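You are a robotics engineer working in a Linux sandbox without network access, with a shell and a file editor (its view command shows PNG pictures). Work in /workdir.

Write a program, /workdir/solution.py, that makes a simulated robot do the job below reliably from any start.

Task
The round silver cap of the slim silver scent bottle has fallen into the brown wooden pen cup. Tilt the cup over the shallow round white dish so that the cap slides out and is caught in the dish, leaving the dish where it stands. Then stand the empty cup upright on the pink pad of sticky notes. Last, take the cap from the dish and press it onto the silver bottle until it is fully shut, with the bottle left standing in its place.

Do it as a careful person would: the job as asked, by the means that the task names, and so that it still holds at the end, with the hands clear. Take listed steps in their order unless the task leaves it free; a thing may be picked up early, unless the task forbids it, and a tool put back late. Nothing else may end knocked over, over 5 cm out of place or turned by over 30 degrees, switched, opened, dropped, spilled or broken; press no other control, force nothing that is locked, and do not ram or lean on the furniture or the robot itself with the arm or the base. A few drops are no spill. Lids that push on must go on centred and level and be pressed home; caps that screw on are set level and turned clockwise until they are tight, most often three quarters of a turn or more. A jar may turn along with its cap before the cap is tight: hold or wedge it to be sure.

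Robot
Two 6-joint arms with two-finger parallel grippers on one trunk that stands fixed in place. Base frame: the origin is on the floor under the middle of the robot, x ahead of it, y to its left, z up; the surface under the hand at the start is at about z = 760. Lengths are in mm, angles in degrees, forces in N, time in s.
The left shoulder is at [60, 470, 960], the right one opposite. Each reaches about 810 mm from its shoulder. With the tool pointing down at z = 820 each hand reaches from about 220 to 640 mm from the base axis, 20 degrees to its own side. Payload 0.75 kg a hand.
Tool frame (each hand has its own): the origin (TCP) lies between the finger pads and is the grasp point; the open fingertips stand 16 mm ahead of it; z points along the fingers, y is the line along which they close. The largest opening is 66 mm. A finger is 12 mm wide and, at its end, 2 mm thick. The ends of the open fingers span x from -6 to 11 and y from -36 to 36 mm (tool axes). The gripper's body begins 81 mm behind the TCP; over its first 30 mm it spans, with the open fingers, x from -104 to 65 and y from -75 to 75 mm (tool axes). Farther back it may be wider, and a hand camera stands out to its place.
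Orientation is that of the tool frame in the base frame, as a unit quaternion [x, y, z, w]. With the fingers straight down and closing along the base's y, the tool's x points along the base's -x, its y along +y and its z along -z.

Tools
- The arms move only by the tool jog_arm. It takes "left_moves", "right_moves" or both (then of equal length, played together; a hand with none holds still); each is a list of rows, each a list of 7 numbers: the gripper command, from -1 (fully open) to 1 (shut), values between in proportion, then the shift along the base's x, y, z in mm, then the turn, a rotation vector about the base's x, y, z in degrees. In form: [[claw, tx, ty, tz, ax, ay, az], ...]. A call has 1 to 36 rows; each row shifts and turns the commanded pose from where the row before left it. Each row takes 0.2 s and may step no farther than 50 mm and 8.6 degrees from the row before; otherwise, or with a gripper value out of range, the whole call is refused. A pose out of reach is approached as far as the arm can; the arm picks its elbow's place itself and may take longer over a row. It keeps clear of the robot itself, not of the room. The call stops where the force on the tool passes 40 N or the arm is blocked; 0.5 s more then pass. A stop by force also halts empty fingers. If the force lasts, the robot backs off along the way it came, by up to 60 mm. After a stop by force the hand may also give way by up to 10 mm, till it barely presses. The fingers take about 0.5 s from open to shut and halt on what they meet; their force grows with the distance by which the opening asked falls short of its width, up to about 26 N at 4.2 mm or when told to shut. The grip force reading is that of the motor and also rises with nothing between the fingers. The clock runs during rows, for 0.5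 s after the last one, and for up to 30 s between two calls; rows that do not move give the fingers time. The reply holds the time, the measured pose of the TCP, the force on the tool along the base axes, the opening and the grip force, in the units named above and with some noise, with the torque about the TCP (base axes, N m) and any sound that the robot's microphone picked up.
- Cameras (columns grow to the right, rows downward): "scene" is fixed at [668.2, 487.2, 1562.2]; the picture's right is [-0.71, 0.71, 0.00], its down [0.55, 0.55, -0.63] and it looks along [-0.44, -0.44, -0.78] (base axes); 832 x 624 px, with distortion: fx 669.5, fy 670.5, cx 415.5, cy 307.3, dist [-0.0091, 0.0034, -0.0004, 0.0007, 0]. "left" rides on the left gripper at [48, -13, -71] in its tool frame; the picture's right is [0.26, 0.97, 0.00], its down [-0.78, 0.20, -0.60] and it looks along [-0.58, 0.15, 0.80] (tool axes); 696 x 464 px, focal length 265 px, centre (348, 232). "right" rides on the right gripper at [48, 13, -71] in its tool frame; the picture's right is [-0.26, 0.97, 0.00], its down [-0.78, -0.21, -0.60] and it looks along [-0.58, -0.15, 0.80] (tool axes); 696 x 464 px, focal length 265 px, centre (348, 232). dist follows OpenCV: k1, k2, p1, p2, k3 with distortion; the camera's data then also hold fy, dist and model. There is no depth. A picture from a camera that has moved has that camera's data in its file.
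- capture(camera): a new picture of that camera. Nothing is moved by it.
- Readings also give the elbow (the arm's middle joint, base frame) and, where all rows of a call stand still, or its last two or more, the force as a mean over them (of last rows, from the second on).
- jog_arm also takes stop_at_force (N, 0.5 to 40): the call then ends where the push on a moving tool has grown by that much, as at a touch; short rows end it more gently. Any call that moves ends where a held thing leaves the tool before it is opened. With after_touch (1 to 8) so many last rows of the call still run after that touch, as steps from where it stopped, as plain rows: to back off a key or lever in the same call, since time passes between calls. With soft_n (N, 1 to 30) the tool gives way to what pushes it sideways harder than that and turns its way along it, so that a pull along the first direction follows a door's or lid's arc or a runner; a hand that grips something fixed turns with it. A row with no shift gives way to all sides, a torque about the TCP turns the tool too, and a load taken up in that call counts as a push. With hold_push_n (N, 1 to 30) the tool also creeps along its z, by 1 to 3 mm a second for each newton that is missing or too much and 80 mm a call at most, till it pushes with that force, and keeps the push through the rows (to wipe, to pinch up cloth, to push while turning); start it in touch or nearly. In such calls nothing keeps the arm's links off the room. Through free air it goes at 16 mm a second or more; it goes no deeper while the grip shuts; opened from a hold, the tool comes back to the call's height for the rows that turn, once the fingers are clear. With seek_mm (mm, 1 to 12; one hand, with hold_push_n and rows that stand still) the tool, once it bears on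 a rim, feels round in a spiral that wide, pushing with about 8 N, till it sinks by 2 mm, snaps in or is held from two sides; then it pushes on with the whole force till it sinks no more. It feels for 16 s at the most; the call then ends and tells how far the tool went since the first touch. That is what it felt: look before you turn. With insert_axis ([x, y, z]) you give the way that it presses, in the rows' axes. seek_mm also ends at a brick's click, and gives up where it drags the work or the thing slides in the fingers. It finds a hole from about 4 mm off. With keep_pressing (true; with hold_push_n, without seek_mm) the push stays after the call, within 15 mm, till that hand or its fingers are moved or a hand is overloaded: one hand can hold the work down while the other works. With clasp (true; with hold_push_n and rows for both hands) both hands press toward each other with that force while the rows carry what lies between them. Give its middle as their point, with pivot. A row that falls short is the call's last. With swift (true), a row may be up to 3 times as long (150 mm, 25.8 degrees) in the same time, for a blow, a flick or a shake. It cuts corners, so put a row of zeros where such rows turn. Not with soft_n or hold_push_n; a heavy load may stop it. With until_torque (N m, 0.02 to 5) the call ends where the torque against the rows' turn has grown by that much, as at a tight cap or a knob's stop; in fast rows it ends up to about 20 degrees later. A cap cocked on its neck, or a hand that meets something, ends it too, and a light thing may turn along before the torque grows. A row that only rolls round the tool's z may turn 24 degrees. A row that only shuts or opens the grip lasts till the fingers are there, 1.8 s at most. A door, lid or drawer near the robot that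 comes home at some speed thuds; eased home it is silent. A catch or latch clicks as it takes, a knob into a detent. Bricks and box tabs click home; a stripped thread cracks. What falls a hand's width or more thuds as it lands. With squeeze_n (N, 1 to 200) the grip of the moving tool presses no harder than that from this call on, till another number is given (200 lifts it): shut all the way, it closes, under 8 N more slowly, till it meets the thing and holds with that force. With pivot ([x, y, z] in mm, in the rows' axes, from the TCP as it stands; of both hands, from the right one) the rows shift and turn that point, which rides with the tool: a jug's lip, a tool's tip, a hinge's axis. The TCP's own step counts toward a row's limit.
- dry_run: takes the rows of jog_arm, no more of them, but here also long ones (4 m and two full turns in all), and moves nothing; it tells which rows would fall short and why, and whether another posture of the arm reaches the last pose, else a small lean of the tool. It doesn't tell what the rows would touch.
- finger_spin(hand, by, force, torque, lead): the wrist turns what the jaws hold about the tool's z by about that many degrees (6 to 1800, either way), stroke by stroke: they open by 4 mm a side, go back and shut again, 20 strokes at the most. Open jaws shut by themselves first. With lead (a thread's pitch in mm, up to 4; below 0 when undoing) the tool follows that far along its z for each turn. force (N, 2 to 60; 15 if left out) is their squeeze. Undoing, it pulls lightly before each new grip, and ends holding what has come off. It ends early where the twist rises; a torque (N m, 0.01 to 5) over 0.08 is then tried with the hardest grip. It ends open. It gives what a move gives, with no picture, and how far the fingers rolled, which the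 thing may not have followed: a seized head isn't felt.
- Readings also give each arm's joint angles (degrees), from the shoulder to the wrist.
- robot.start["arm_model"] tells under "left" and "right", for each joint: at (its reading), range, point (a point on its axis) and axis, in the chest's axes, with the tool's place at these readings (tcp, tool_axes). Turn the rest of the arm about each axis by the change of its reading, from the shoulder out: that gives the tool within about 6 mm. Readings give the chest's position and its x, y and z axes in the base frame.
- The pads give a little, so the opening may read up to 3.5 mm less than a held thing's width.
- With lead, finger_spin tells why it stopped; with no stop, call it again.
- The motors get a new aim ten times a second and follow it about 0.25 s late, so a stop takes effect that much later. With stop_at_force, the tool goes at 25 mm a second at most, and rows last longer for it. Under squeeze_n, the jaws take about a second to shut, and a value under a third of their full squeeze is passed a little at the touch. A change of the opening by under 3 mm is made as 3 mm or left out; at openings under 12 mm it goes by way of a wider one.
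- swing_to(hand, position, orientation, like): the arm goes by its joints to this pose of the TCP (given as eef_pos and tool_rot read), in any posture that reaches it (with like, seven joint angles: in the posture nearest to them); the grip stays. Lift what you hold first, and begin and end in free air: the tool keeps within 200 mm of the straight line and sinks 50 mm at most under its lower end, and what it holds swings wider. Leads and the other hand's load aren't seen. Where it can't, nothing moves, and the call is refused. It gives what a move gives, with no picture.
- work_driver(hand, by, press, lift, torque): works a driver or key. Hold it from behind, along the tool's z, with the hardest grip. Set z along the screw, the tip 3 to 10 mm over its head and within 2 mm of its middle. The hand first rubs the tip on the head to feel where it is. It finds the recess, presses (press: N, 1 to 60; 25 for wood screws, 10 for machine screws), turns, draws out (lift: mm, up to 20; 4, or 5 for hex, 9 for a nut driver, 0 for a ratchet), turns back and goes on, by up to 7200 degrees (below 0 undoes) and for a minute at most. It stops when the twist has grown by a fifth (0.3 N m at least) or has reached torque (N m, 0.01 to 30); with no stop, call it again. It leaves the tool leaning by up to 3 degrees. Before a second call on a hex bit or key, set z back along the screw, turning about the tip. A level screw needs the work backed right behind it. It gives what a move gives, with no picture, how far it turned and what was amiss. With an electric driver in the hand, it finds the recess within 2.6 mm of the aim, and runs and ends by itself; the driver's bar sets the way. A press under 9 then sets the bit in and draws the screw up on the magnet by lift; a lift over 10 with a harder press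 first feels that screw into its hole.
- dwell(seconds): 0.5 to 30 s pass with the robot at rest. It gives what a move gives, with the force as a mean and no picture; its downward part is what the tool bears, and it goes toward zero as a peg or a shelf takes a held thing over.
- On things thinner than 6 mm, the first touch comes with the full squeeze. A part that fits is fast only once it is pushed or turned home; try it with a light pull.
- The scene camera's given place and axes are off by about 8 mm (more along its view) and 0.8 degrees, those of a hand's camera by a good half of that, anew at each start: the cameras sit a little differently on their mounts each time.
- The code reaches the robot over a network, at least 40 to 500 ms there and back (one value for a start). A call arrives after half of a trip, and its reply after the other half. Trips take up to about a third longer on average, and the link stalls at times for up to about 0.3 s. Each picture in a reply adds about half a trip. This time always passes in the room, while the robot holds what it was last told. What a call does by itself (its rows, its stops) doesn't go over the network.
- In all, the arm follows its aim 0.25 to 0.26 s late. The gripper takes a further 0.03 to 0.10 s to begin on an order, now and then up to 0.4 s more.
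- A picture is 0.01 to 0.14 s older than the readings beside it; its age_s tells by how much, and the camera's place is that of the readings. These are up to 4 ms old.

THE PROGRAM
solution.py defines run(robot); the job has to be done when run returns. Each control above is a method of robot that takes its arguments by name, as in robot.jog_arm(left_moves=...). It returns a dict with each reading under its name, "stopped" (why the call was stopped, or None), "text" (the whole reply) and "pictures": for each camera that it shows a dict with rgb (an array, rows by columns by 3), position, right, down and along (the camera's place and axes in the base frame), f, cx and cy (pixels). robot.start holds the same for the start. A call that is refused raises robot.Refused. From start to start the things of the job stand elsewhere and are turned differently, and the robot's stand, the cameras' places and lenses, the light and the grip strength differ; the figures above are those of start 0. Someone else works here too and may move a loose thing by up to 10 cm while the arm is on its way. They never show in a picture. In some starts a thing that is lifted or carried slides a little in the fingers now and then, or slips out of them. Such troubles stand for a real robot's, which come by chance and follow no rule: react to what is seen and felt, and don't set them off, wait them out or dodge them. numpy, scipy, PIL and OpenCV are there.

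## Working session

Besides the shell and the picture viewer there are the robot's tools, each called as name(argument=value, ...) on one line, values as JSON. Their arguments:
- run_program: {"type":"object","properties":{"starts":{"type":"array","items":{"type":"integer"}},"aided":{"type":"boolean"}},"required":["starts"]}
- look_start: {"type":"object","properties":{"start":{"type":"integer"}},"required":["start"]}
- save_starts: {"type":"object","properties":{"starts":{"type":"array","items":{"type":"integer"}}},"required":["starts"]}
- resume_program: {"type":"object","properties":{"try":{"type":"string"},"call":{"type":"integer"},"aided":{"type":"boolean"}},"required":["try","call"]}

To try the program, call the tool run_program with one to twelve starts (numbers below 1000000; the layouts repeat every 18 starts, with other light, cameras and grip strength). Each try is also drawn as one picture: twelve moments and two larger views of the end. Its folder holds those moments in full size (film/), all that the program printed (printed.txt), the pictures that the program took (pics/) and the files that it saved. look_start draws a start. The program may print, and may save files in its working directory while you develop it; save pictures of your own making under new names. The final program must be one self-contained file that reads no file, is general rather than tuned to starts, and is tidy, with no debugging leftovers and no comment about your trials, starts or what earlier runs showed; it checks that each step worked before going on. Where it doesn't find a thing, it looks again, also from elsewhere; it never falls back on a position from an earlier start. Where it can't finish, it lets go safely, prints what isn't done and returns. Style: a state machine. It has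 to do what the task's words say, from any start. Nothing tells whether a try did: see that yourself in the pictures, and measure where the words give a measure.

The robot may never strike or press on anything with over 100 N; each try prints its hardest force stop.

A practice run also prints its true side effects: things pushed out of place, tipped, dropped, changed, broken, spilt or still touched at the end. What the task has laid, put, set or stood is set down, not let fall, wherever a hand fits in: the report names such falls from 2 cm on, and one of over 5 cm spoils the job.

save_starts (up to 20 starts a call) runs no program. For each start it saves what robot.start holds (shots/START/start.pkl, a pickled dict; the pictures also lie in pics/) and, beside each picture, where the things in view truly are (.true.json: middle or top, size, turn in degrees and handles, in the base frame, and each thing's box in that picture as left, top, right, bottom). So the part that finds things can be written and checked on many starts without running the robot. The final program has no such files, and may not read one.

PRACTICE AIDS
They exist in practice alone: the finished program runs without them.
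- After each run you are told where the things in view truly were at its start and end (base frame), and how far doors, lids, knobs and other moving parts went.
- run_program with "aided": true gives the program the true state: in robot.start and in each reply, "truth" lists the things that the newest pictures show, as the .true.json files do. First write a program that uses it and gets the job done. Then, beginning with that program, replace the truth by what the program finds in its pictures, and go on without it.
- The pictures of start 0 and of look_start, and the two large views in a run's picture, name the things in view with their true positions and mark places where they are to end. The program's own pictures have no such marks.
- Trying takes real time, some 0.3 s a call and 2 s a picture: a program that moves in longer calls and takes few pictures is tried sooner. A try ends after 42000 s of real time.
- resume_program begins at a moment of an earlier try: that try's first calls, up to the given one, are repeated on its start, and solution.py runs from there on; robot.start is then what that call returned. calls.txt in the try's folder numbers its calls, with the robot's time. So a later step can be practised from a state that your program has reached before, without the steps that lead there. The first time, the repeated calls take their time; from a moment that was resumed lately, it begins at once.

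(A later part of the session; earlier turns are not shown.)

```bash
cd /workdir && ls -la . src dev && wc -l src/*.py && cat src/a_base.py src/b_shapes.py
```

```text
.:
total 40
drwxr-xr-x  9 agent agent 4096 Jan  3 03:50 .
drwxr-xr-x 22 root  root  4096 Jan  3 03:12 ..
drwxr-xr-x  3 agent agent 4096 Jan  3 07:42 dev
drwxr-xr-x  2 agent agent 4096 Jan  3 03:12 pics
drwxr-xr-x 40 agent agent 4096 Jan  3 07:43 runs
drwxr-xr-x 22 agent agent 4096 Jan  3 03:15 shots
-rw-r--r--  1 agent agent 1796 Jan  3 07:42 solution.py
drwxr-xr-x  2 agent agent 4096 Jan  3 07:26 src
drwxr-xr-x  3 agent agent 4096 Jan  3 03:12 start0
drwxr-xr-x  2 agent agent 4096 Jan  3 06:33 tmp

dev:
total 256
drwxr-xr-x 3 agent agent 4096 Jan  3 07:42 .
drwxr-xr-x 9 agent agent 4096 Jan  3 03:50 ..
drwxr-xr-x 2 agent agent 4096 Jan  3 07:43 __pycache__
-rw-r--r-- 1 agent agent 3860 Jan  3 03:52 ba.py
-rw-r--r-- 1 agent agent 2127 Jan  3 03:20 boxpnp.py
-rw-r--r-- 1 agent agent 1382 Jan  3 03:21 e1.py
-rw-r--r-- 1 agent agent 2002 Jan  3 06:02 e10.py
-rw-r--r-- 1 agent agent 2339 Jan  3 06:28 e11.py
-rw-r--r-- 1 agent agent  867 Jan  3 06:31 e12.py
-rw-r--r-- 1 agent agent 2268 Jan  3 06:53 e13.py
-rw-r--r-- 1 agent agent 1330 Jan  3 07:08 e14.py
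-rw-r--r-- 1 agent agent  837 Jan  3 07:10 e15.py
-rw-r--r-- 1 agent agent 1171 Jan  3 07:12 e16.py
-rw-r--r-- 1 agent agent  964 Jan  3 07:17 e17.py
-rw-r--r-- 1 agent agent 2262 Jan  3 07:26 e18.py
-rw-r--r-- 1 agent agent  630 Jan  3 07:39 e19.py
-rw-r--r-- 1 agent agent 3371 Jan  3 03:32 e2.py
-rw-r--r-- 1 agent agent 1796 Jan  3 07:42 e20.py
-rw-r--r-- 1 agent agent  428 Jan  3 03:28 e3.py
-rw-r--r-- 1 agent agent  772 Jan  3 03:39 e4.py
-rw-r--r-- 1 agent agent 1276 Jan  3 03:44 e5.py
-rw-r--r-- 1 agent agent 1324 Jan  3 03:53 e6.py
-rw-r--r-- 1 agent agent 1056 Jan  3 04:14 e7.py
-rw-r--r-- 1 agent agent 5705 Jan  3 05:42 e8.py
-rw-r--r-- 1 agent agent 1521 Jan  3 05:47 e9.py
-rw-r--r-- 1 agent agent  460 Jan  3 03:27 g1.py
-rw-r--r-- 1 agent agent 2355 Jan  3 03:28 g2.py
-rw-r--r-- 1 agent agent  793 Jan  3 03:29 g3.py
-rw-r--r-- 1 agent agent 4020 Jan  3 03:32 g4.py
-rw-r--r-- 1 agent agent  710 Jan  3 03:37 g5.py
-rw-r--r-- 1 agent agent  514 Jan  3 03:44 g6.py
-rw-r--r-- 1 agent agent 2593 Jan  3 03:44 g7.py
-rw-r--r-- 1 agent agent 8309 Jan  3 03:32 geo.py
-rw-r--r-- 1 agent agent 2703 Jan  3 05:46 lib.py
-rw-r--r-- 1 agent agent  977 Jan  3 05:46 mont.py
-rw-r--r-- 1 agent agent 1588 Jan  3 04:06 spy.py
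-rw-r--r-- 1 agent agent  756 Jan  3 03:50 t1.py
-rw-r--r-- 1 agent agent 1259 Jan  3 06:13 t10.py
-rw-r--r-- 1 agent agent 1214 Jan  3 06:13 t11.py
-rw-r--r-- 1 agent agent  962 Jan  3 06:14 t12.py
-rw-r--r-- 1 agent agent 1053 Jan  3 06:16 t13.py
-rw-r--r-- 1 agent agent  807 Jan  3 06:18 t14.py
-rw-r--r-- 1 agent agent  807 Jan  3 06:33 t15.py
-rw-r--r-- 1 agent agent 1107 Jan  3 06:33 t16.py
-rw-r--r-- 1 agent agent  215 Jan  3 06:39 t17.py
-rw-r--r-- 1 agent agent  999 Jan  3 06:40 t18.py
-rw-r--r-- 1 agent agent  589 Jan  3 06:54 t19.py
-rw-r--r-- 1 agent agent  397 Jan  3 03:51 t2.py
-rw-r--r-- 1 agent agent 1654 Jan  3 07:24 t20.py
-rw-r--r-- 1 agent agent  604 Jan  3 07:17 t21.py
-rw-r--r-- 1 agent agent  833 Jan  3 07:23 t22.py
-rw-r--r-- 1 agent agent 1007 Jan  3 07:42 t23.py
-rw-r--r-- 1 agent agent  698 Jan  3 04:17 t3.py
-rw-r--r-- 1 agent agent  954 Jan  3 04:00 t4.py
-rw-r--r-- 1 agent agent 1473 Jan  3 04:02 t5.py
-rw-r--r-- 1 agent agent  578 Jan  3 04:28 t6.py
-rw-r--r-- 1 agent agent  816 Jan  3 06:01 t7.py
-rw-r--r-- 1 agent agent  957 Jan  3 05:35 t8.py
-rw-r--r-- 1 agent agent  766 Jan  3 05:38 t9.py
-rw-r--r-- 1 agent agent 4658 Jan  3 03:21 xlib.py

src:
total 92
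drwxr-xr-x 2 agent agent  4096 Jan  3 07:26 .
drwxr-xr-x 9 agent agent  4096 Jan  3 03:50 ..
-rw-r--r-- 1 agent agent  2644 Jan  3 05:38 a_base.py
-rw-r--r-- 1 agent agent  7281 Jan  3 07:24 b_shapes.py
-rw-r--r-- 1 agent agent 10545 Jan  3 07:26 c_vision.py
-rw-r--r-- 1 agent agent 11734 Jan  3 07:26 d_arm.py
-rw-r--r-- 1 agent agent  4910 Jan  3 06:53 e_room.py
-rw-r--r-- 1 agent agent  9787 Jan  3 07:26 f_plans.py
-rw-r--r-- 1 agent agent  6725 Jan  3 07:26 g_find.py
-rw-r--r-- 1 agent agent  2509 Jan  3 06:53 h_table.py
-rw-r--r-- 1 agent agent  2746 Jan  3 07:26 i_gauge.py
-rw-r--r-- 1 agent agent  9344 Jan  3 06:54 j_job.py
  102 src/a_base.py
  147 src/b_shapes.py
  203 src/c_vision.py
  246 src/d_arm.py
   96 src/e_room.py
  214 src/f_plans.py
  133 src/g_find.py
   62 src/h_table.py
   59 src/i_gauge.py
  213 src/j_job.py
 1475 total
"""Pour the scent bottle's cap from the pen cup into the dish, stand the cup on the
sticky notes, and press the cap onto the bottle.

Lengths are in mm and angles in degrees. A pose is a 4 x 4 matrix in the base frame.
A thing's own frame has its origin in the middle of its foot and z along its axis.
"""
import functools
import itertools
import math

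import cv2
import numpy as np
from scipy.spatial.transform import Rotation

TABLE = 760.0
UP = np.array([0.0, 0.0, 1.0])


# ---------------------------------------------------------------- rigid motions

def turn(vector):
    return cv2.Rodrigues(np.radians(np.asarray(vector, float)))[0]


def turn_vector(rotation):
    return Rotation.from_matrix(rotation).as_rotvec(degrees=True)


def about_x(angle):
    c, s = math.cos(math.radians(angle)), math.sin(math.radians(angle))
    return np.array([[1, 0, 0], [0, c, -s], [0, s, c]])


def about_y(angle):
    c, s = math.cos(math.radians(angle)), math.sin(math.radians(angle))
    return np.array([[c, 0, s], [0, 1, 0], [-s, 0, c]])


def about_z(angle):
    c, s = math.cos(math.radians(angle)), math.sin(math.radians(angle))
    return np.array([[c, -s, 0], [s, c, 0], [0, 0, 1]])


def aim(heading, pitch, roll=0.0):
    """Axes whose z has this heading and points down by pitch."""
    return about_z(heading) @ about_y(90 + pitch) @ about_z(roll)


def pose(place=(0, 0, 0), axes=None):
    result = np.eye(4)
    result[:3, 3] = place
    if axes is not None:
        result[:3, :3] = axes
    return result


def inverse(frame):
    return pose(-frame[:3, 3] @ frame[:3, :3], frame[:3, :3].T)


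def carry(frame, points):
    return np.asarray(points, float) @ frame[:3, :3].T + frame[:3, 3]


def shifted(frame, shift):
    return pose(frame[:3, 3] + shift, frame[:3, :3])


def turned(frame, rotation, pivot):
    return pose(pivot + rotation @ (frame[:3, 3] - pivot), rotation @ frame[:3, :3])


def difference(start, end):
    """The shift and the rotation vector that lead from one pose to another."""
    return end[:3, 3] - start[:3, 3], turn_vector(end[:3, :3] @ start[:3, :3].T)


def size(vector):
    return float(np.linalg.norm(vector))


def unit(vector):
    return vector / max(size(vector), 1e-9)


def wrap(angle, period=360.0):
    return (angle + period / 2) % period - period / 2


def heading_of(vector):
    return math.degrees(math.atan2(vector[1], vector[0]))


def angle_between(a, b):
    return math.degrees(math.acos(np.clip(unit(a) @ unit(b), -1, 1)))


def align(a, b):
    """The smallest rotation that takes direction a to direction b."""
    return turn(unit(np.cross(a, b)) * angle_between(a, b))


# ---------------------------------------------------------------- shapes
# outline(eye) gives the edges seen from eye, in the thing's frame: points and tangents.

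def line_points(start, end, count):
    along = (np.arange(count) + 0.5) / count
    return start + (end - start) * along[:, None], np.tile(unit(end - start), (count, 1))


def ring_points(radius, height, count, phase=0.0):
    a = phase + (np.arange(count) + 0.5) * 2 * np.pi / count
    return (np.c_[radius * np.cos(a), radius * np.sin(a), np.full(count, height)],
            np.c_[-np.sin(a), np.cos(a), np.zeros(count)])


def joined(parts):
    return np.vstack([p for p, _ in parts]), np.vstack([t for _, t in parts])


class Shape:
    """profile lists (radius, height) from the foot up; spacing is that of outline points."""

    def __init__(self, profile, spacing):
        self.profile = np.array(profile, float)
        self.spacing = spacing
        self.height = self.profile[-1, 1]
        self.radius = self.profile[:, 0].max()
        self.middle = UP * self.height / 2
        self.hull = np.vstack([ring_points(r, z, 12)[0] for r, z in self.profile])

    def count(self, length):
        return max(1, round(length / self.spacing))

    def distance(self, points):
        """Roughly how far points lie outside the solid."""
        heights = points[..., 2]
        side = np.hypot(points[..., 0], points[..., 1]) - np.interp(heights, self.profile[:, 1], self.profile[:, 0])
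        ends = np.maximum(-heights, heights - self.height)
        return np.where((side > 0) & (ends > 0), np.hypot(side, ends), np.maximum(side, ends))


class Prism(Shape):
    """A convex solid whose sides face along x and at equal steps from there."""

    def __init__(self, profile, spacing, sides, rim):
        super().__init__(profile, spacing)
        self.sides, self.rim = sides, rim
        self.corners = np.array([ring_points(r, z, sides)[0] for r, z in self.profile])
        self.hull = self.corners.reshape(-1, 3)

    def outline(self, eye):
        here, after = self.corners, np.roll(self.corners, -1, axis=1)
        normals = np.cross(after[:-1] - here[:-1], here[1:] - here[:-1])
        facing = np.vstack([[eye[2] < 0] * self.sides, ((eye - here[:-1]) * normals).sum(2) > 0,
                            [eye[2] > self.height] * self.sides])
        edges = [(here[k, j], after[k, j]) for k, j in np.argwhere(facing[:-1] != facing[1:])]
        upright = facing[1:-1] != np.roll(facing[1:-1], 1, axis=1)
        edges += [(here[k, j], here[k + 1, j]) for k, j in np.argwhere(upright)]
        if eye[2] - self.height > 0.15 * size(eye):
            rim = ring_points(self.rim, self.height, self.sides)[0]
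            edges += [(rim[j - 1], rim[j]) for j in range(self.sides) if facing[-2, j - 1]]
        return joined([line_points(a, b, self.count(size(b - a))) for a, b in edges])


class Lathe(Shape):
    """A round solid; creases are the places in the profile that show as rings."""

    def __init__(self, profile, spacing, creases, sparse_below=0.0):
        super().__init__(profile, spacing)
        self.creases, self.sparse_below = creases, sparse_below

    def outline(self, eye):
        reach, facing = max(math.hypot(eye[0], eye[1]), 1e-6), math.atan2(eye[1], eye[0])
        parts = []
        for (r0, z0), (r1, z1) in zip(self.profile[:-1], self.profile[1:]):
            cosine = (r0 + (r1 - r0) / (z1 - z0) * (eye[2] - z0)) / reach
            if abs(cosine) < 1:
                thinning = 3 if z1 <= self.sparse_below else 1
                count = self.count(math.hypot(r1 - r0, z1 - z0) / thinning)
                for a in (facing - math.acos(cosine), facing + math.acos(cosine)):
                    out = np.array([math.cos(a), math.sin(a), 0])
                    parts.append(line_points(out * r0 + UP * z0, out * r1 + UP * z1, count))
        for radius, height in self.profile[self.creases]:
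            thinning = 3 if height < self.sparse_below else 1
            parts.append(ring_points(radius, height, self.count(2 * np.pi * radius / thinning), facing))
        points, tangents = joined(parts)
        rays = eye - points
        rays /= np.linalg.norm(rays, axis=1)[:, None]
        steps = points[:, None] + rays[:, None] * np.geomspace(0.6, self.height, 20)[None, :, None]
        wall = np.interp(steps[..., 2], self.profile[:, 1], self.profile[:, 0], left=0, right=0)
        seen = ~(np.hypot(steps[..., 0], steps[..., 1]) < wall - 0.1).any(1)
        return points[seen], tangents[seen]


class Bowl(Shape):
    """An open dish: its rim and, where the rim does not hide it, the edge of its floor."""

    def __init__(self, profile, spacing, floor):
        super().__init__(profile, spacing)
        self.floor = floor

    def surface(self, radii):
        return np.interp(radii, [self.floor[0] + 2, self.radius - 1], [8, self.height + 1])

    def distance(self, points):
        radii = np.hypot(points[..., 0], points[..., 1])
        above = points[..., 2] - self.surface(radii)
        side = radii - self.radius - 1
        return np.where(side > 0, np.hypot(side, np.maximum(above, 0)), above * np.interp(radii, [25, 35], [1, 0.8]))

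    def outline(self, eye):
        points, tangents = ring_points(*self.floor, self.count(np.pi * self.floor[0]))
        crossing = points + (eye - points) * (self.height - self.floor[1]) / (eye[2] - self.floor[1])
        seen = (np.hypot(crossing[:, 0], crossing[:, 1]) < self.radius - 4) & (eye[2] > self.height)
        return joined([ring_points(self.radius, self.height, self.count(2 * np.pi * self.radius)),
                       (points[seen], tangents[seen])])


class Fingers:
    """The edges of both fingers near their tips, in the tool's frame."""
    middle = np.array([3.0, 0.0, 16.0])

    def __init__(self, opening):
        half = opening / 2 - 0.1
        tip_front, tip_back = np.array([7.7, half, 16]), np.array([-2.0, half, 16])
        back, outer_tip = np.array([-16.6, half + 4, -25]), np.array([7.7, half + 2.3, 16])
        outer = np.array([14.1, half + 15.3, -15])
        edges = [(tip_front, tip_back, 0.1, 0.9, 8), (tip_back, back, 0.03, 1, 20), (outer_tip, outer, 0.04, 1, 20)]
        points, tangents = joined([line_points(a + (b - a) * s, a + (b - a) * e, n) for a, b, s, e, n in edges])
        wedge = np.array([tip_front, tip_back, outer_tip, tip_back + (back - tip_back) * 2.2,
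                          outer_tip + (outer - outer_tip) * 2.2, [20, half + 3, -52]])
        mirror = np.array([1, -1, 1])
        self.edges = joined([(points, tangents), (points * mirror, tangents * mirror)])
        self.wedges = (wedge, wedge * mirror)

    def outline(self, eye):
        return self.edges


CUP = Prism([(27.8, 0), (38.4, 92.6), (29.3, 105)], 3.5, sides=6, rim=28.2)
PAD = Prism([(53.7, 0), (53.7, 10)], 4.0, sides=4, rim=53.7)
DISH = Bowl([(31, 0), (54, 23)], 4.0, floor=(30, 4))
BOTTLE = Lathe([(14.6, 0), (12.6, 8), (12.7, 23), (13.4, 39), (15.6, 60), (17.6, 75.4), (15.75, 92.7), (6.7, 102.8),
                (6.3, 115.5), (4.0, 115.6), (4.0, 121.5)], 1.5, creases=[0, 5, 6, 7, 8, 10], sparse_below=76)
CAP = Lathe([(9.3, 0), (12.9, 5.9), (9.5, 13.7), (13.2, 21.9), (12.95, 31.3), (7.2, 36.4), (2, 38.8)], 1.5,
            creases=[0, 1, 2, 3, 4, 5])
```

```bash
cd /workdir && cat src/c_vision.py src/d_arm.py
```

```text
# ---------------------------------------------------------------- fitting shapes to pictures

class View:
    """A picture, the pose of its camera, and the pixels that nothing known hides."""

    def __init__(self, picture, camera=None):
        if camera is None:
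            axes = np.c_[picture["right"], picture["down"], picture["along"]]
            camera = pose(picture["position"], Rotation.from_matrix(axes).as_matrix())
        self.camera = camera
        self.focal = np.array([picture["f"], picture.get("fy", picture["f"])])
        self.centre = np.array([picture["cx"], picture["cy"]]) - 0.5
        self.distortion = picture.get("dist")
        self.fixed = self.distortion is not None
        self.image = cv2.GaussianBlur(np.asarray(picture["rgb"], np.float32), (0, 0), 0.8)
        self.free = np.zeros(self.image.shape[:2], np.uint8)
        self.free[3:-3, 3:-3] = 1
        dx, dy = (cv2.Sobel(self.image, cv2.CV_32F, *order) / 8 for order in ((1, 0), (0, 1)))
        self.tensor = np.dstack([(dx * dx - dy * dy).sum(2), 2 * (dx * dy).sum(2), (dx * dx + dy * dy).sum(2)])
        self.grain = 3 * float(np.percentile(self.tensor[..., 2], 35)) + 2.0
        self.fields = {}

    def white(self):
        """The colour of the table, which fills most of the strip in front of the robot."""
        strip = block((280, 520), (-250, 450), (TABLE, TABLE))
        pixels = self.pixels(strip[self.depths(strip) > 40])
        columns, rows = pixels[self.shows(pixels)].round().astype(int).T
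        return np.median(self.image[rows, columns] if len(rows) > 20 else self.image.reshape(-1, 3), 0) + 2

    def glitter(self):
        """Near 1 where the picture has fine detail, as on polished metal, and near 0 where it is smooth."""
        detail = np.log(self.image + 12)
        detail -= cv2.GaussianBlur(detail, (0, 0), 2.5)
        energy = sum(cv2.Sobel(detail, cv2.CV_32F, *order) ** 2 for order in ((1, 0), (0, 1))).sum(2)
        return cv2.GaussianBlur(energy / (energy + 20 * np.percentile(energy[self.free > 0], 25)), (0, 0), 1.0)

    @property
    def eye(self):
        return self.camera[:3, 3]

    def depths(self, points):
        return (points - self.eye) @ self.camera[:3, 2]

    def pixels(self, points):
        local = (np.asarray(points, float) - self.eye) @ self.camera[:3, :3]
        flat = local[..., :2] / np.maximum(local[..., 2:], 2.0)
        if self.distortion is not None:
            k1, k2, p1, p2, k3 = self.distortion
            x, y = np.clip(flat[..., 0], -2, 2), np.clip(flat[..., 1], -2, 2)
            r2 = x * x + y * y
            gain = 1 + r2 * (k1 + r2 * (k2 + r2 * k3))
            flat = np.stack([x * gain + 2 * p1 * x * y + p2 * (r2 + 2 * x * x),
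                             y * gain + p1 * (r2 + 2 * y * y) + 2 * p2 * x * y], -1)
        return self.centre + self.focal * flat

    def ray(self, pixel):
        return unit(self.camera[:3, :3] @ np.r_[(pixel - self.centre) / self.focal, 1])

    def at_height(self, pixel, height):
        ray = self.ray(pixel)
        return self.eye + ray * (height - self.eye[2]) / min(ray[2], -1e-3)

    def region(self, points):
        """The pixels within the convex hull of the points."""
        mask = np.zeros_like(self.free)
        corners = np.clip(self.pixels(points), -8000, 8000).round().astype(np.int32)
        return cv2.fillConvexPoly(mask, cv2.convexHull(corners), 1)

    def hide(self, points, margin=3):
        self.free[cv2.dilate(self.region(points), np.ones((2 * margin + 1,) * 2, np.uint8)) > 0] = 0
        self.fields = {}

    def shows(self, pixels):
        rows, columns = self.free.shape
        column, row = pixels[:, 0].round().clip(0, columns - 1), pixels[:, 1].round().clip(0, rows - 1)
        return self.free[row.astype(int), column.astype(int)] > 0

    def field(self, blur):
        """Edge directions as doubled angles, near unit length on clear edges of any contrast."""
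        if blur not in self.fields:
            energy = cv2.GaussianBlur(self.tensor[..., 2], (0, 0), 2.0)
            field = self.tensor[..., :2] / (0.5 * (self.tensor[..., 2] + energy) + self.grain)[..., None]
            field *= self.free[..., None]
            self.fields[blur] = cv2.GaussianBlur(field, (0, 0), blur) if blur else field
        return self.fields[blur]

    def outline(self, shape, frame):
        """The shape's edge points, their pixels, and their normals in the picture."""
        points, tangents = shape.outline(carry(inverse(frame), self.eye))
        points, tangents = carry(frame, points), tangents @ frame[:3, :3].T
        ahead = self.depths(points) > 15
        points, tangents = points[ahead], tangents[ahead]
        pixels = self.pixels(points)
        along = self.pixels(points + 0.2 * tangents) - pixels
        along /= np.linalg.norm(along, axis=1)[:, None] + 1e-9
        return points, pixels, np.c_[along[:, 1], -along[:, 0]]

    def nearest_edges(self, pixels, normals, reach):
        """How far along each normal the most likely edge lies, and a weight for it."""
        offsets = np.arange(-reach - 1, reach + 1.01, 0.5)
        lines = pixels[:, None] + normals[:, None] * offsets[None, :, None]
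        sideways = np.c_[-normals[:, 1], normals[:, 0]][:, None]
        profile = sum(cv2.remap(self.image, (lines + k * sideways).astype(np.float32), None, cv2.INTER_CUBIC,
                                borderMode=cv2.BORDER_REPLICATE) for k in (-1.3, 0, 1.3)) / 3
        slope = np.linalg.norm(profile[:, 2:] - profile[:, :-2], axis=2)
        before, here, after = slope[:, :-2], slope[:, 1:-1], slope[:, 2:]
        offsets = offsets[2:-2]
        merit = np.sqrt(here) * ((here > before) & (here >= after)) * np.exp(-1.1 * (offsets / reach) ** 2)
        best = np.arange(len(pixels)), merit.argmax(1)
        a, b, c = before[best], here[best], after[best]
        found = merit[best] > 0
        distance = offsets[best[1]] + found * 0.25 * (a - c) / np.minimum(a - 2 * b + c, -1e-6)
        return distance, found * b * b / (b * b + 4 * self.grain)

    def agreement(self, shape, frame):
        """How well the picture's edges follow the outline (about 0 to 1), and the share in sight."""
        _, pixels, normals = self.outline(shape, frame)
        seen = self.shows(pixels)
        if seen.sum() < 12:
            return 0.0, 0.0
        sampled = cv2.remap(self.field(0), pixels[seen][None].astype(np.float32), None, cv2.INTER_LINEAR)[0]
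        return float((sampled * doubled(normals[seen])).sum(1).mean()), float(seen.mean())


def doubled(normals):
    return np.c_[normals[:, 0] ** 2 - normals[:, 1] ** 2, 2 * normals[:, 0] * normals[:, 1]]


def sweep(view, shape, seeds, reach, keep, blur=1.5):
    """Slides each seed's outline over the picture by up to reach pixels; gives the best poses."""
    field = np.pad(view.field(blur), ((2 * reach,) * 2, (2 * reach,) * 2, (0, 0)))
    width = 2 * reach + 1
    peaks = []
    for seed in seeds:
        _, pixels, normals = view.outline(shape, seed)
        corners = pixels.round().astype(int) + reach
        inside = ((corners >= 0) & (corners + width <= field.shape[1::-1])).all(1)
        if inside.sum() < 12:
            continue
        stride = 1 + inside.sum() // 130
        corners, weights = corners[inside][::stride], doubled(normals[inside][::stride]).astype(np.float32)
        total = np.zeros((width, width), np.float32)
        for (x, y), weight in zip(corners, weights):
            total += cv2.transform(field[y:y + width, x:x + width], weight[None])
        total *= stride / len(pixels)
        middle = carry(seed, shape.middle)
        for _ in range(2):
            _, score, _, spot = cv2.minMaxLoc(total)
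            ray = view.ray(view.pixels(middle) + np.array(spot) - reach)
            peaks.append((score, shifted(seed, view.eye + ray * size(middle - view.eye) - middle)))
            cv2.circle(total, spot, 6, -1.0, -1)
    return [frame for _, frame in sorted(peaks, key=lambda peak: -peak[0])[:keep]]


class Prior:
    """Where a shape is expected, with the spreads of its place and of its lean. The place is that of
    the pivot, a point in the shape's frame, or else that of its middle."""

    def __init__(self, frame, place, tilt, pivot=None):
        self.frame, self.pivot = frame, pivot
        self.weights = np.diag(1 / np.r_[np.broadcast_to(place, 3), np.broadcast_to(tilt, 3)])

    def centre(self, shape, frame):
        return carry(frame, shape.middle if self.pivot is None else self.pivot)

    def misfit(self, shape, frame):
        """The weighted departure of a pose; a turn about the shape's own axis does not count."""
        lean = turn_vector(align(self.frame[:3, 2], frame[:3, 2]))
        return self.weights @ np.r_[self.centre(shape, frame) - self.centre(shape, self.frame), lean]


def refine(views, shape, frame, prior, reaches=(5, 4, 3, 2, 2, 1.5)):
    """Moves a pose until the shape's outline lies on the edges of all views."""
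    for reach in reaches:
        middle = prior.centre(shape, frame)
        rows, gaps, weights = [np.zeros((0, 6))], [[]], [[]]
        for view in views:
            points, pixels, normals = view.outline(shape, frame)
            seen = view.shows(pixels)
            if seen.sum() < 8:
                continue
            points, pixels, normals = points[seen], pixels[seen], normals[seen]
            gap, weight = view.nearest_edges(pixels, normals, reach)
            slope = np.stack([((view.pixels(points + step) - pixels) * normals).sum(1) * 10
                              for step in np.eye(3) / 10], 1)
            rows.append(np.c_[slope, np.radians(np.cross(points - middle, slope))])
            gaps.append(gap)
            weights.append(weight)
        rows, gaps, weights = np.vstack(rows), np.concatenate(gaps), np.concatenate(weights)
        spin = np.r_[0, 0, 0, frame[:3, 2]]
        springs = prior.weights @ (np.eye(6) - np.outer(spin, spin))
        pull = springs.T @ prior.misfit(shape, frame)
        stiffness = springs.T @ springs + np.outer(spin, spin) * (0.03 if isinstance(shape, Prism) else 100)
        step = np.zeros(6)
        for scale in (1.0, 0.5, 0.3, 0.25):
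            trust = weights / (1 + ((gaps - rows @ step) / (scale * reach)) ** 2) / (0.5 * reach) ** 2
            step = np.linalg.solve(rows.T @ (rows * trust[:, None]) + stiffness, rows.T @ (trust * gaps) - pull)
        frame = shifted(turned(frame, turn(step[3:]), middle), step[:3])
    return frame


# ---------------------------------------------------------------- the arms

class Setback(Exception):
    """A step did not go as planned."""


def block(xs, ys, zs, spacing=20.0):
    lines = [np.linspace(a, b, 1 + math.ceil(abs(b - a) / spacing)) for a, b in (xs, ys, zs)]
    return np.array(list(itertools.product(*lines)))


def straight(start, end, pace=15.0):
    """Poses along a straight move, without the first; pace is the mm from one to the next."""
    shift, spin = difference(start, end)
    count = max(1, math.ceil(max(size(shift), 4 * size(spin)) / pace))
    return [pose(start[:3, 3] + shift * k / count, turn(spin * k / count) @ start[:3, :3])
            for k in range(1, count + 1)]


def blend(start, end, pace=2.5):
    """Postures along an even move of all joints, without the first."""
    count = max(1, math.ceil(np.abs((end - start) * [1, 1, 1, 0.4, 0.6, 0.4]).max() / pace))
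    return [start + (end - start) * k / count for k in range(1, count + 1)]


class Chain:
    """An arm's geometry. A posture is: waist, shoulder, elbow, forearm roll, wrist, tool roll."""
    UPPER, FOREARM, HAND, CROOK = 305.94, 300.0, 200.0, 11.31
    LOW = np.array([-170, -99, CROOK + 14, -168, -100, -168])
    HIGH = np.array([170, 65, 170, 168, 120, 168])

    def __init__(self, name):
        self.name, self.sign = name, -1 if name == "left" else 1
        self.shoulder = np.array([60.0, -470.0 * self.sign, 960.0])
        self.blocks = [block((-31, 31), (-68, 68), (-105, -72)), block((-104, -50), (-23, 23), (-125, -88), 12),
                       block((42, 65), (4 * self.sign, 26 * self.sign), (-90, -68)),
                       block((-25, 25), (-35, 35), (-225, -125), 25)]
        self.body = np.vstack(self.blocks)

    def links(self, posture):
        """The elbow, the wrist and the tool's pose."""
        waist = about_z(self.sign * posture[0])
        forearm = waist @ about_y(posture[1] + posture[2])
        elbow = self.shoulder + waist @ about_y(posture[1] + self.CROOK)[:, 2] * self.UPPER
        wrist = elbow + forearm[:, 2] * self.FOREARM
        axes = forearm @ about_z(self.sign * posture[3]) @ about_y(posture[4]) @ about_z(self.sign * posture[5])
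        return elbow, wrist, pose(wrist + axes[:, 2] * self.HAND, axes)

    def forward(self, posture):
        return self.links(posture)[2]

    def postures(self, frame, spare=0.0):
        """The postures that reach a pose with at least spare degrees left to every limit."""
        reach = frame[:3, 3] - frame[:3, 2] * self.HAND - self.shoulder
        cosine = (reach @ reach - self.UPPER ** 2 - self.FOREARM ** 2) / (2 * self.UPPER * self.FOREARM)
        if abs(cosine) > 1:
            return []
        bend = math.acos(cosine)
        upper = math.degrees(math.atan2(math.hypot(reach[0], reach[1]), reach[2])
                             - math.atan2(self.FOREARM * math.sin(bend), self.UPPER + self.FOREARM * cosine))
        waist, bend = heading_of(reach), math.degrees(bend)
        hand = (about_z(waist) @ about_y(upper + bend)).T @ frame[:3, :3]
        wrist = math.degrees(math.acos(min(1.0, max(-1.0, hand[2, 2]))))
        roll, spin = heading_of(hand[:, 2]), heading_of((-hand[2, 0], hand[2, 1]))
        found = [np.array([self.sign * waist, upper - self.CROOK, bend + self.CROOK, self.sign * wrap(roll + flip),
                           wrist * side, self.sign * wrap(spin + flip)]) for flip, side in ((0, 1), (180, -1))]
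        return [posture for posture in found if self.leeway(posture) >= spare]

    def leeway(self, posture):
        return min((posture - self.LOW).min(), (self.HIGH - posture).min())

    def posture(self, frame, near, spare=0.0):
        return min(self.postures(frame, spare), key=lambda found: np.abs(found - near).sum(), default=None)

    def trace(self, frames, start, spare=0.0):
        """The postures along a run of poses, or None where the arm cannot follow it smoothly."""
        path = [start]
        for frame in frames:
            posture = self.posture(frame, path[-1], spare)
            if posture is None or np.abs(posture - path[-1]).max() > 50:
                return None
            path.append(posture)
        return path[1:]

    def balls(self, posture):
        """Balls that cover the forearm and the hand, with some room to spare."""
        elbow, wrist, tool = self.links(posture)
        hand = [((0, 0, -10), 50), ((0, 40, -80), 70), ((0, -40, -80), 70), ((-70, 0, -105), 60),
                ((50, 13 * self.sign, -80), 50), ((0, 0, -150), 70)]
        return [(carry(tool, place), radius) for place, radius in hand] + [(p, 70) for p in np.linspace(wrist, elbow, 5)]

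    def radial(self, point):
        return heading_of(point - self.shoulder)


class Arm(Chain):
    """Moves an arm. Friction leaves each joint a dead band, so the commands lead the motion."""
    DEAD_BAND = np.array([0.2, 2.2, 0.6, 0.2, 0.4, 0.2])
    STRAIGHT_WRIST = 8.0

    def __init__(self, rig, name):
        super().__init__(name)
        self.rig, self.claw, self.lead = rig, -1.0, np.zeros(6)
        self.mount, self.load = np.eye(4), None

    def reading(self, name):
        return self.rig.readings[f"{self.name}_{name}"]

    @property
    def tool(self):
        return pose(self.reading("eef_pos"), Rotation.from_quat(self.reading("tool_rot")).as_matrix())

    @property
    def opening(self):
        return self.reading("gripper_width")

    @property
    def joints(self):
        coarse = np.delete(np.array(self.reading("joint angles"), float), 2)
        fine = self.posture(self.tool, coarse, -30)
        return coarse if fine is None or np.abs(fine - coarse).max() > 4 else fine

    def parts(self):
        """Sets of points whose hulls cover the arm."""
        elbow, wrist, tool = self.links(self.joints)
        cube = block(*[(-40, 40)] * 3, 80)
        limbs = [np.vstack([cube + a, cube + b]) for a, b in ((self.shoulder, elbow), (elbow, wrist))]
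        return limbs + [carry(tool, points) for points in (*self.blocks, *Fingers(self.opening).wedges)]

    def send(self, rows, **options):
        rows = [[float(value) for value in (self.claw, *row)] for row in rows]
        return self.rig.call("jog_arm", **{self.name + "_moves": rows}, **options)

    def drive(self, path, **options):
        """Runs through postures that lie close together. Gives the reason if it was stopped."""
        here = self.joints
        frames = [self.forward(here + self.lead)]
        for before, after in zip([here, *path], path):
            self.lead = np.clip(self.lead + 8 * (after - before), -self.DEAD_BAND / 2, self.DEAD_BAND / 2)
            frames += straight(frames[-1], self.forward(after + self.lead), 30)
        rows = [np.concatenate(difference(a, b)) for a, b in zip(frames, frames[1:])]
        for first in range(0, len(rows), 36):
            stopped = self.send(rows[first:first + 36], **options)
            if stopped:
                return stopped
        return None

    def swing(self, posture):
        frame, here = self.forward(posture), self.joints
        self.lead = np.sign(posture - here) * self.DEAD_BAND / 2
        return self.rig.call("swing_to", hand=self.name, position=frame[:3, 3].tolist(),
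                             orientation=Rotation.from_matrix(frame[:3, :3]).as_quat().tolist(),
                             like=np.insert(posture, 2, 0).tolist())

    def run(self, path):
        """Follows a path of postures, and swings by the joints where the wrist is nearly straight."""
        steps = zip([self.joints, *path], path)
        for kinked, group in itertools.groupby(steps, lambda step: self.is_bent(*step)):
            part = [after for _, after in group]
            for piece in [part] if kinked else [part[k:k + 6] for k in range(0, len(part), 6)]:
                stopped = self.drive(piece) if kinked else self.swing(piece[-1])
                if stopped:
                    raise Setback(f"the {self.name} arm was stopped ({stopped})")
                if size(self.tool[:3, 3] - self.forward(piece[-1])[:3, 3]) > 45:
                    raise Setback(f"the {self.name} arm fell short of its aim")

    def is_bent(self, before, after):
        return before[4] * after[4] > 0 and min(abs(before[4]), abs(after[4])) > self.STRAIGHT_WRIST

    def line(self, frame, pace=15.0):
        path = self.trace(straight(self.tool, frame, pace), self.joints, -4)
        if path is None:
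            raise Setback(f"the {self.name} arm cannot make a straight move")
        return path

    def move(self, frame, pace=15.0, within=None):
        """Goes straight to a pose; with within, it then corrects until it is that near."""
        stopped = self.drive(self.line(frame, pace))
        if stopped:
            raise Setback(f"the {self.name} arm was stopped ({stopped})")
        if within:
            self.settle(frame, within)

    def settle(self, frame, within):
        for _ in range(8):
            shift, spin = difference(self.tool, frame)
            if size(shift) < within and size(spin) < 1.2 + within / 2:
                return
            self.nudge(0.85 * shift, 0.85 * spin)

    def nudge(self, shift, spin, reluctance=None, **options):
        """A small step that puts place before turn, and spares the sticky shoulder if it can."""
        here, lead = self.joints, self.lead
        start, weights = self.forward(here), np.array([1, 1, 1, 0.7, 0.7, 0.7])
        slopes = np.array([np.concatenate(difference(start, self.forward(here + step))) * 100 * weights
                           for step in np.eye(6) / 100]).T
        for damping in (reluctance or 0.05, 1e4):
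            step = np.linalg.solve(slopes.T @ slopes + np.diag([0.05, damping, 0.05, 0.05, 0.05, 0.05]),
                                   slopes.T @ (np.r_[shift, spin] * weights))
            if abs(step[1]) > 0.3:
                break
        if self.drive([here + step], **options):
            raise Setback(f"the {self.name} arm was stopped in a small step")
        lost = step + self.lead - lead - (self.joints - here)
        self.lead = np.clip(lead + lost, -self.DEAD_BAND / 2, self.DEAD_BAND / 2)

    def grip(self, opening, **options):
        self.claw = 1 - opening / 33
        self.send([np.zeros(6)] * 3, **options)

    def look(self):
        view = View(self.rig.picture(self.name))
        tool = self.tool
        view.camera = tool @ self.mount @ inverse(tool) @ view.camera
        for wedge in Fingers(self.opening).wedges:
            view.hide(carry(tool, wedge))
        return view

    def calibrate(self, picture):
        """Finds how the camera sits on its mount from where it shows the fingers."""
        view, tool, fingers = View(picture), self.tool, Fingers(self.opening)
        seeds = [shifted(tool, depth * unit(tool[:3, 3] - view.eye)) for depth in range(-9, 10, 3)]
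        fits = [refine([view], fingers, seed, Prior(tool, 5, 0.5)) for seed in sweep(view, fingers, seeds, 35, 3)]
        best = max(fits, key=lambda fit: view.agreement(fingers, fit)[0])
        self.mount = inverse(best) @ tool
        return view.agreement(fingers, best)[0]


class Rig:
    """The robot and its latest readings."""

    def __init__(self, robot):
        self.robot, self.readings = robot, robot.start
        self.arms = [Arm(self, "left"), Arm(self, "right")]

    def call(self, control, **arguments):
        try:
            self.readings = getattr(self.robot, control)(**arguments)
        except self.robot.Refused as refusal:
            raise Setback(f"{control} was refused ({refusal})") from refusal
        return self.readings["stopped"]

    def picture(self, camera):
        return self.robot.capture(camera=camera)["pictures"][camera]
```

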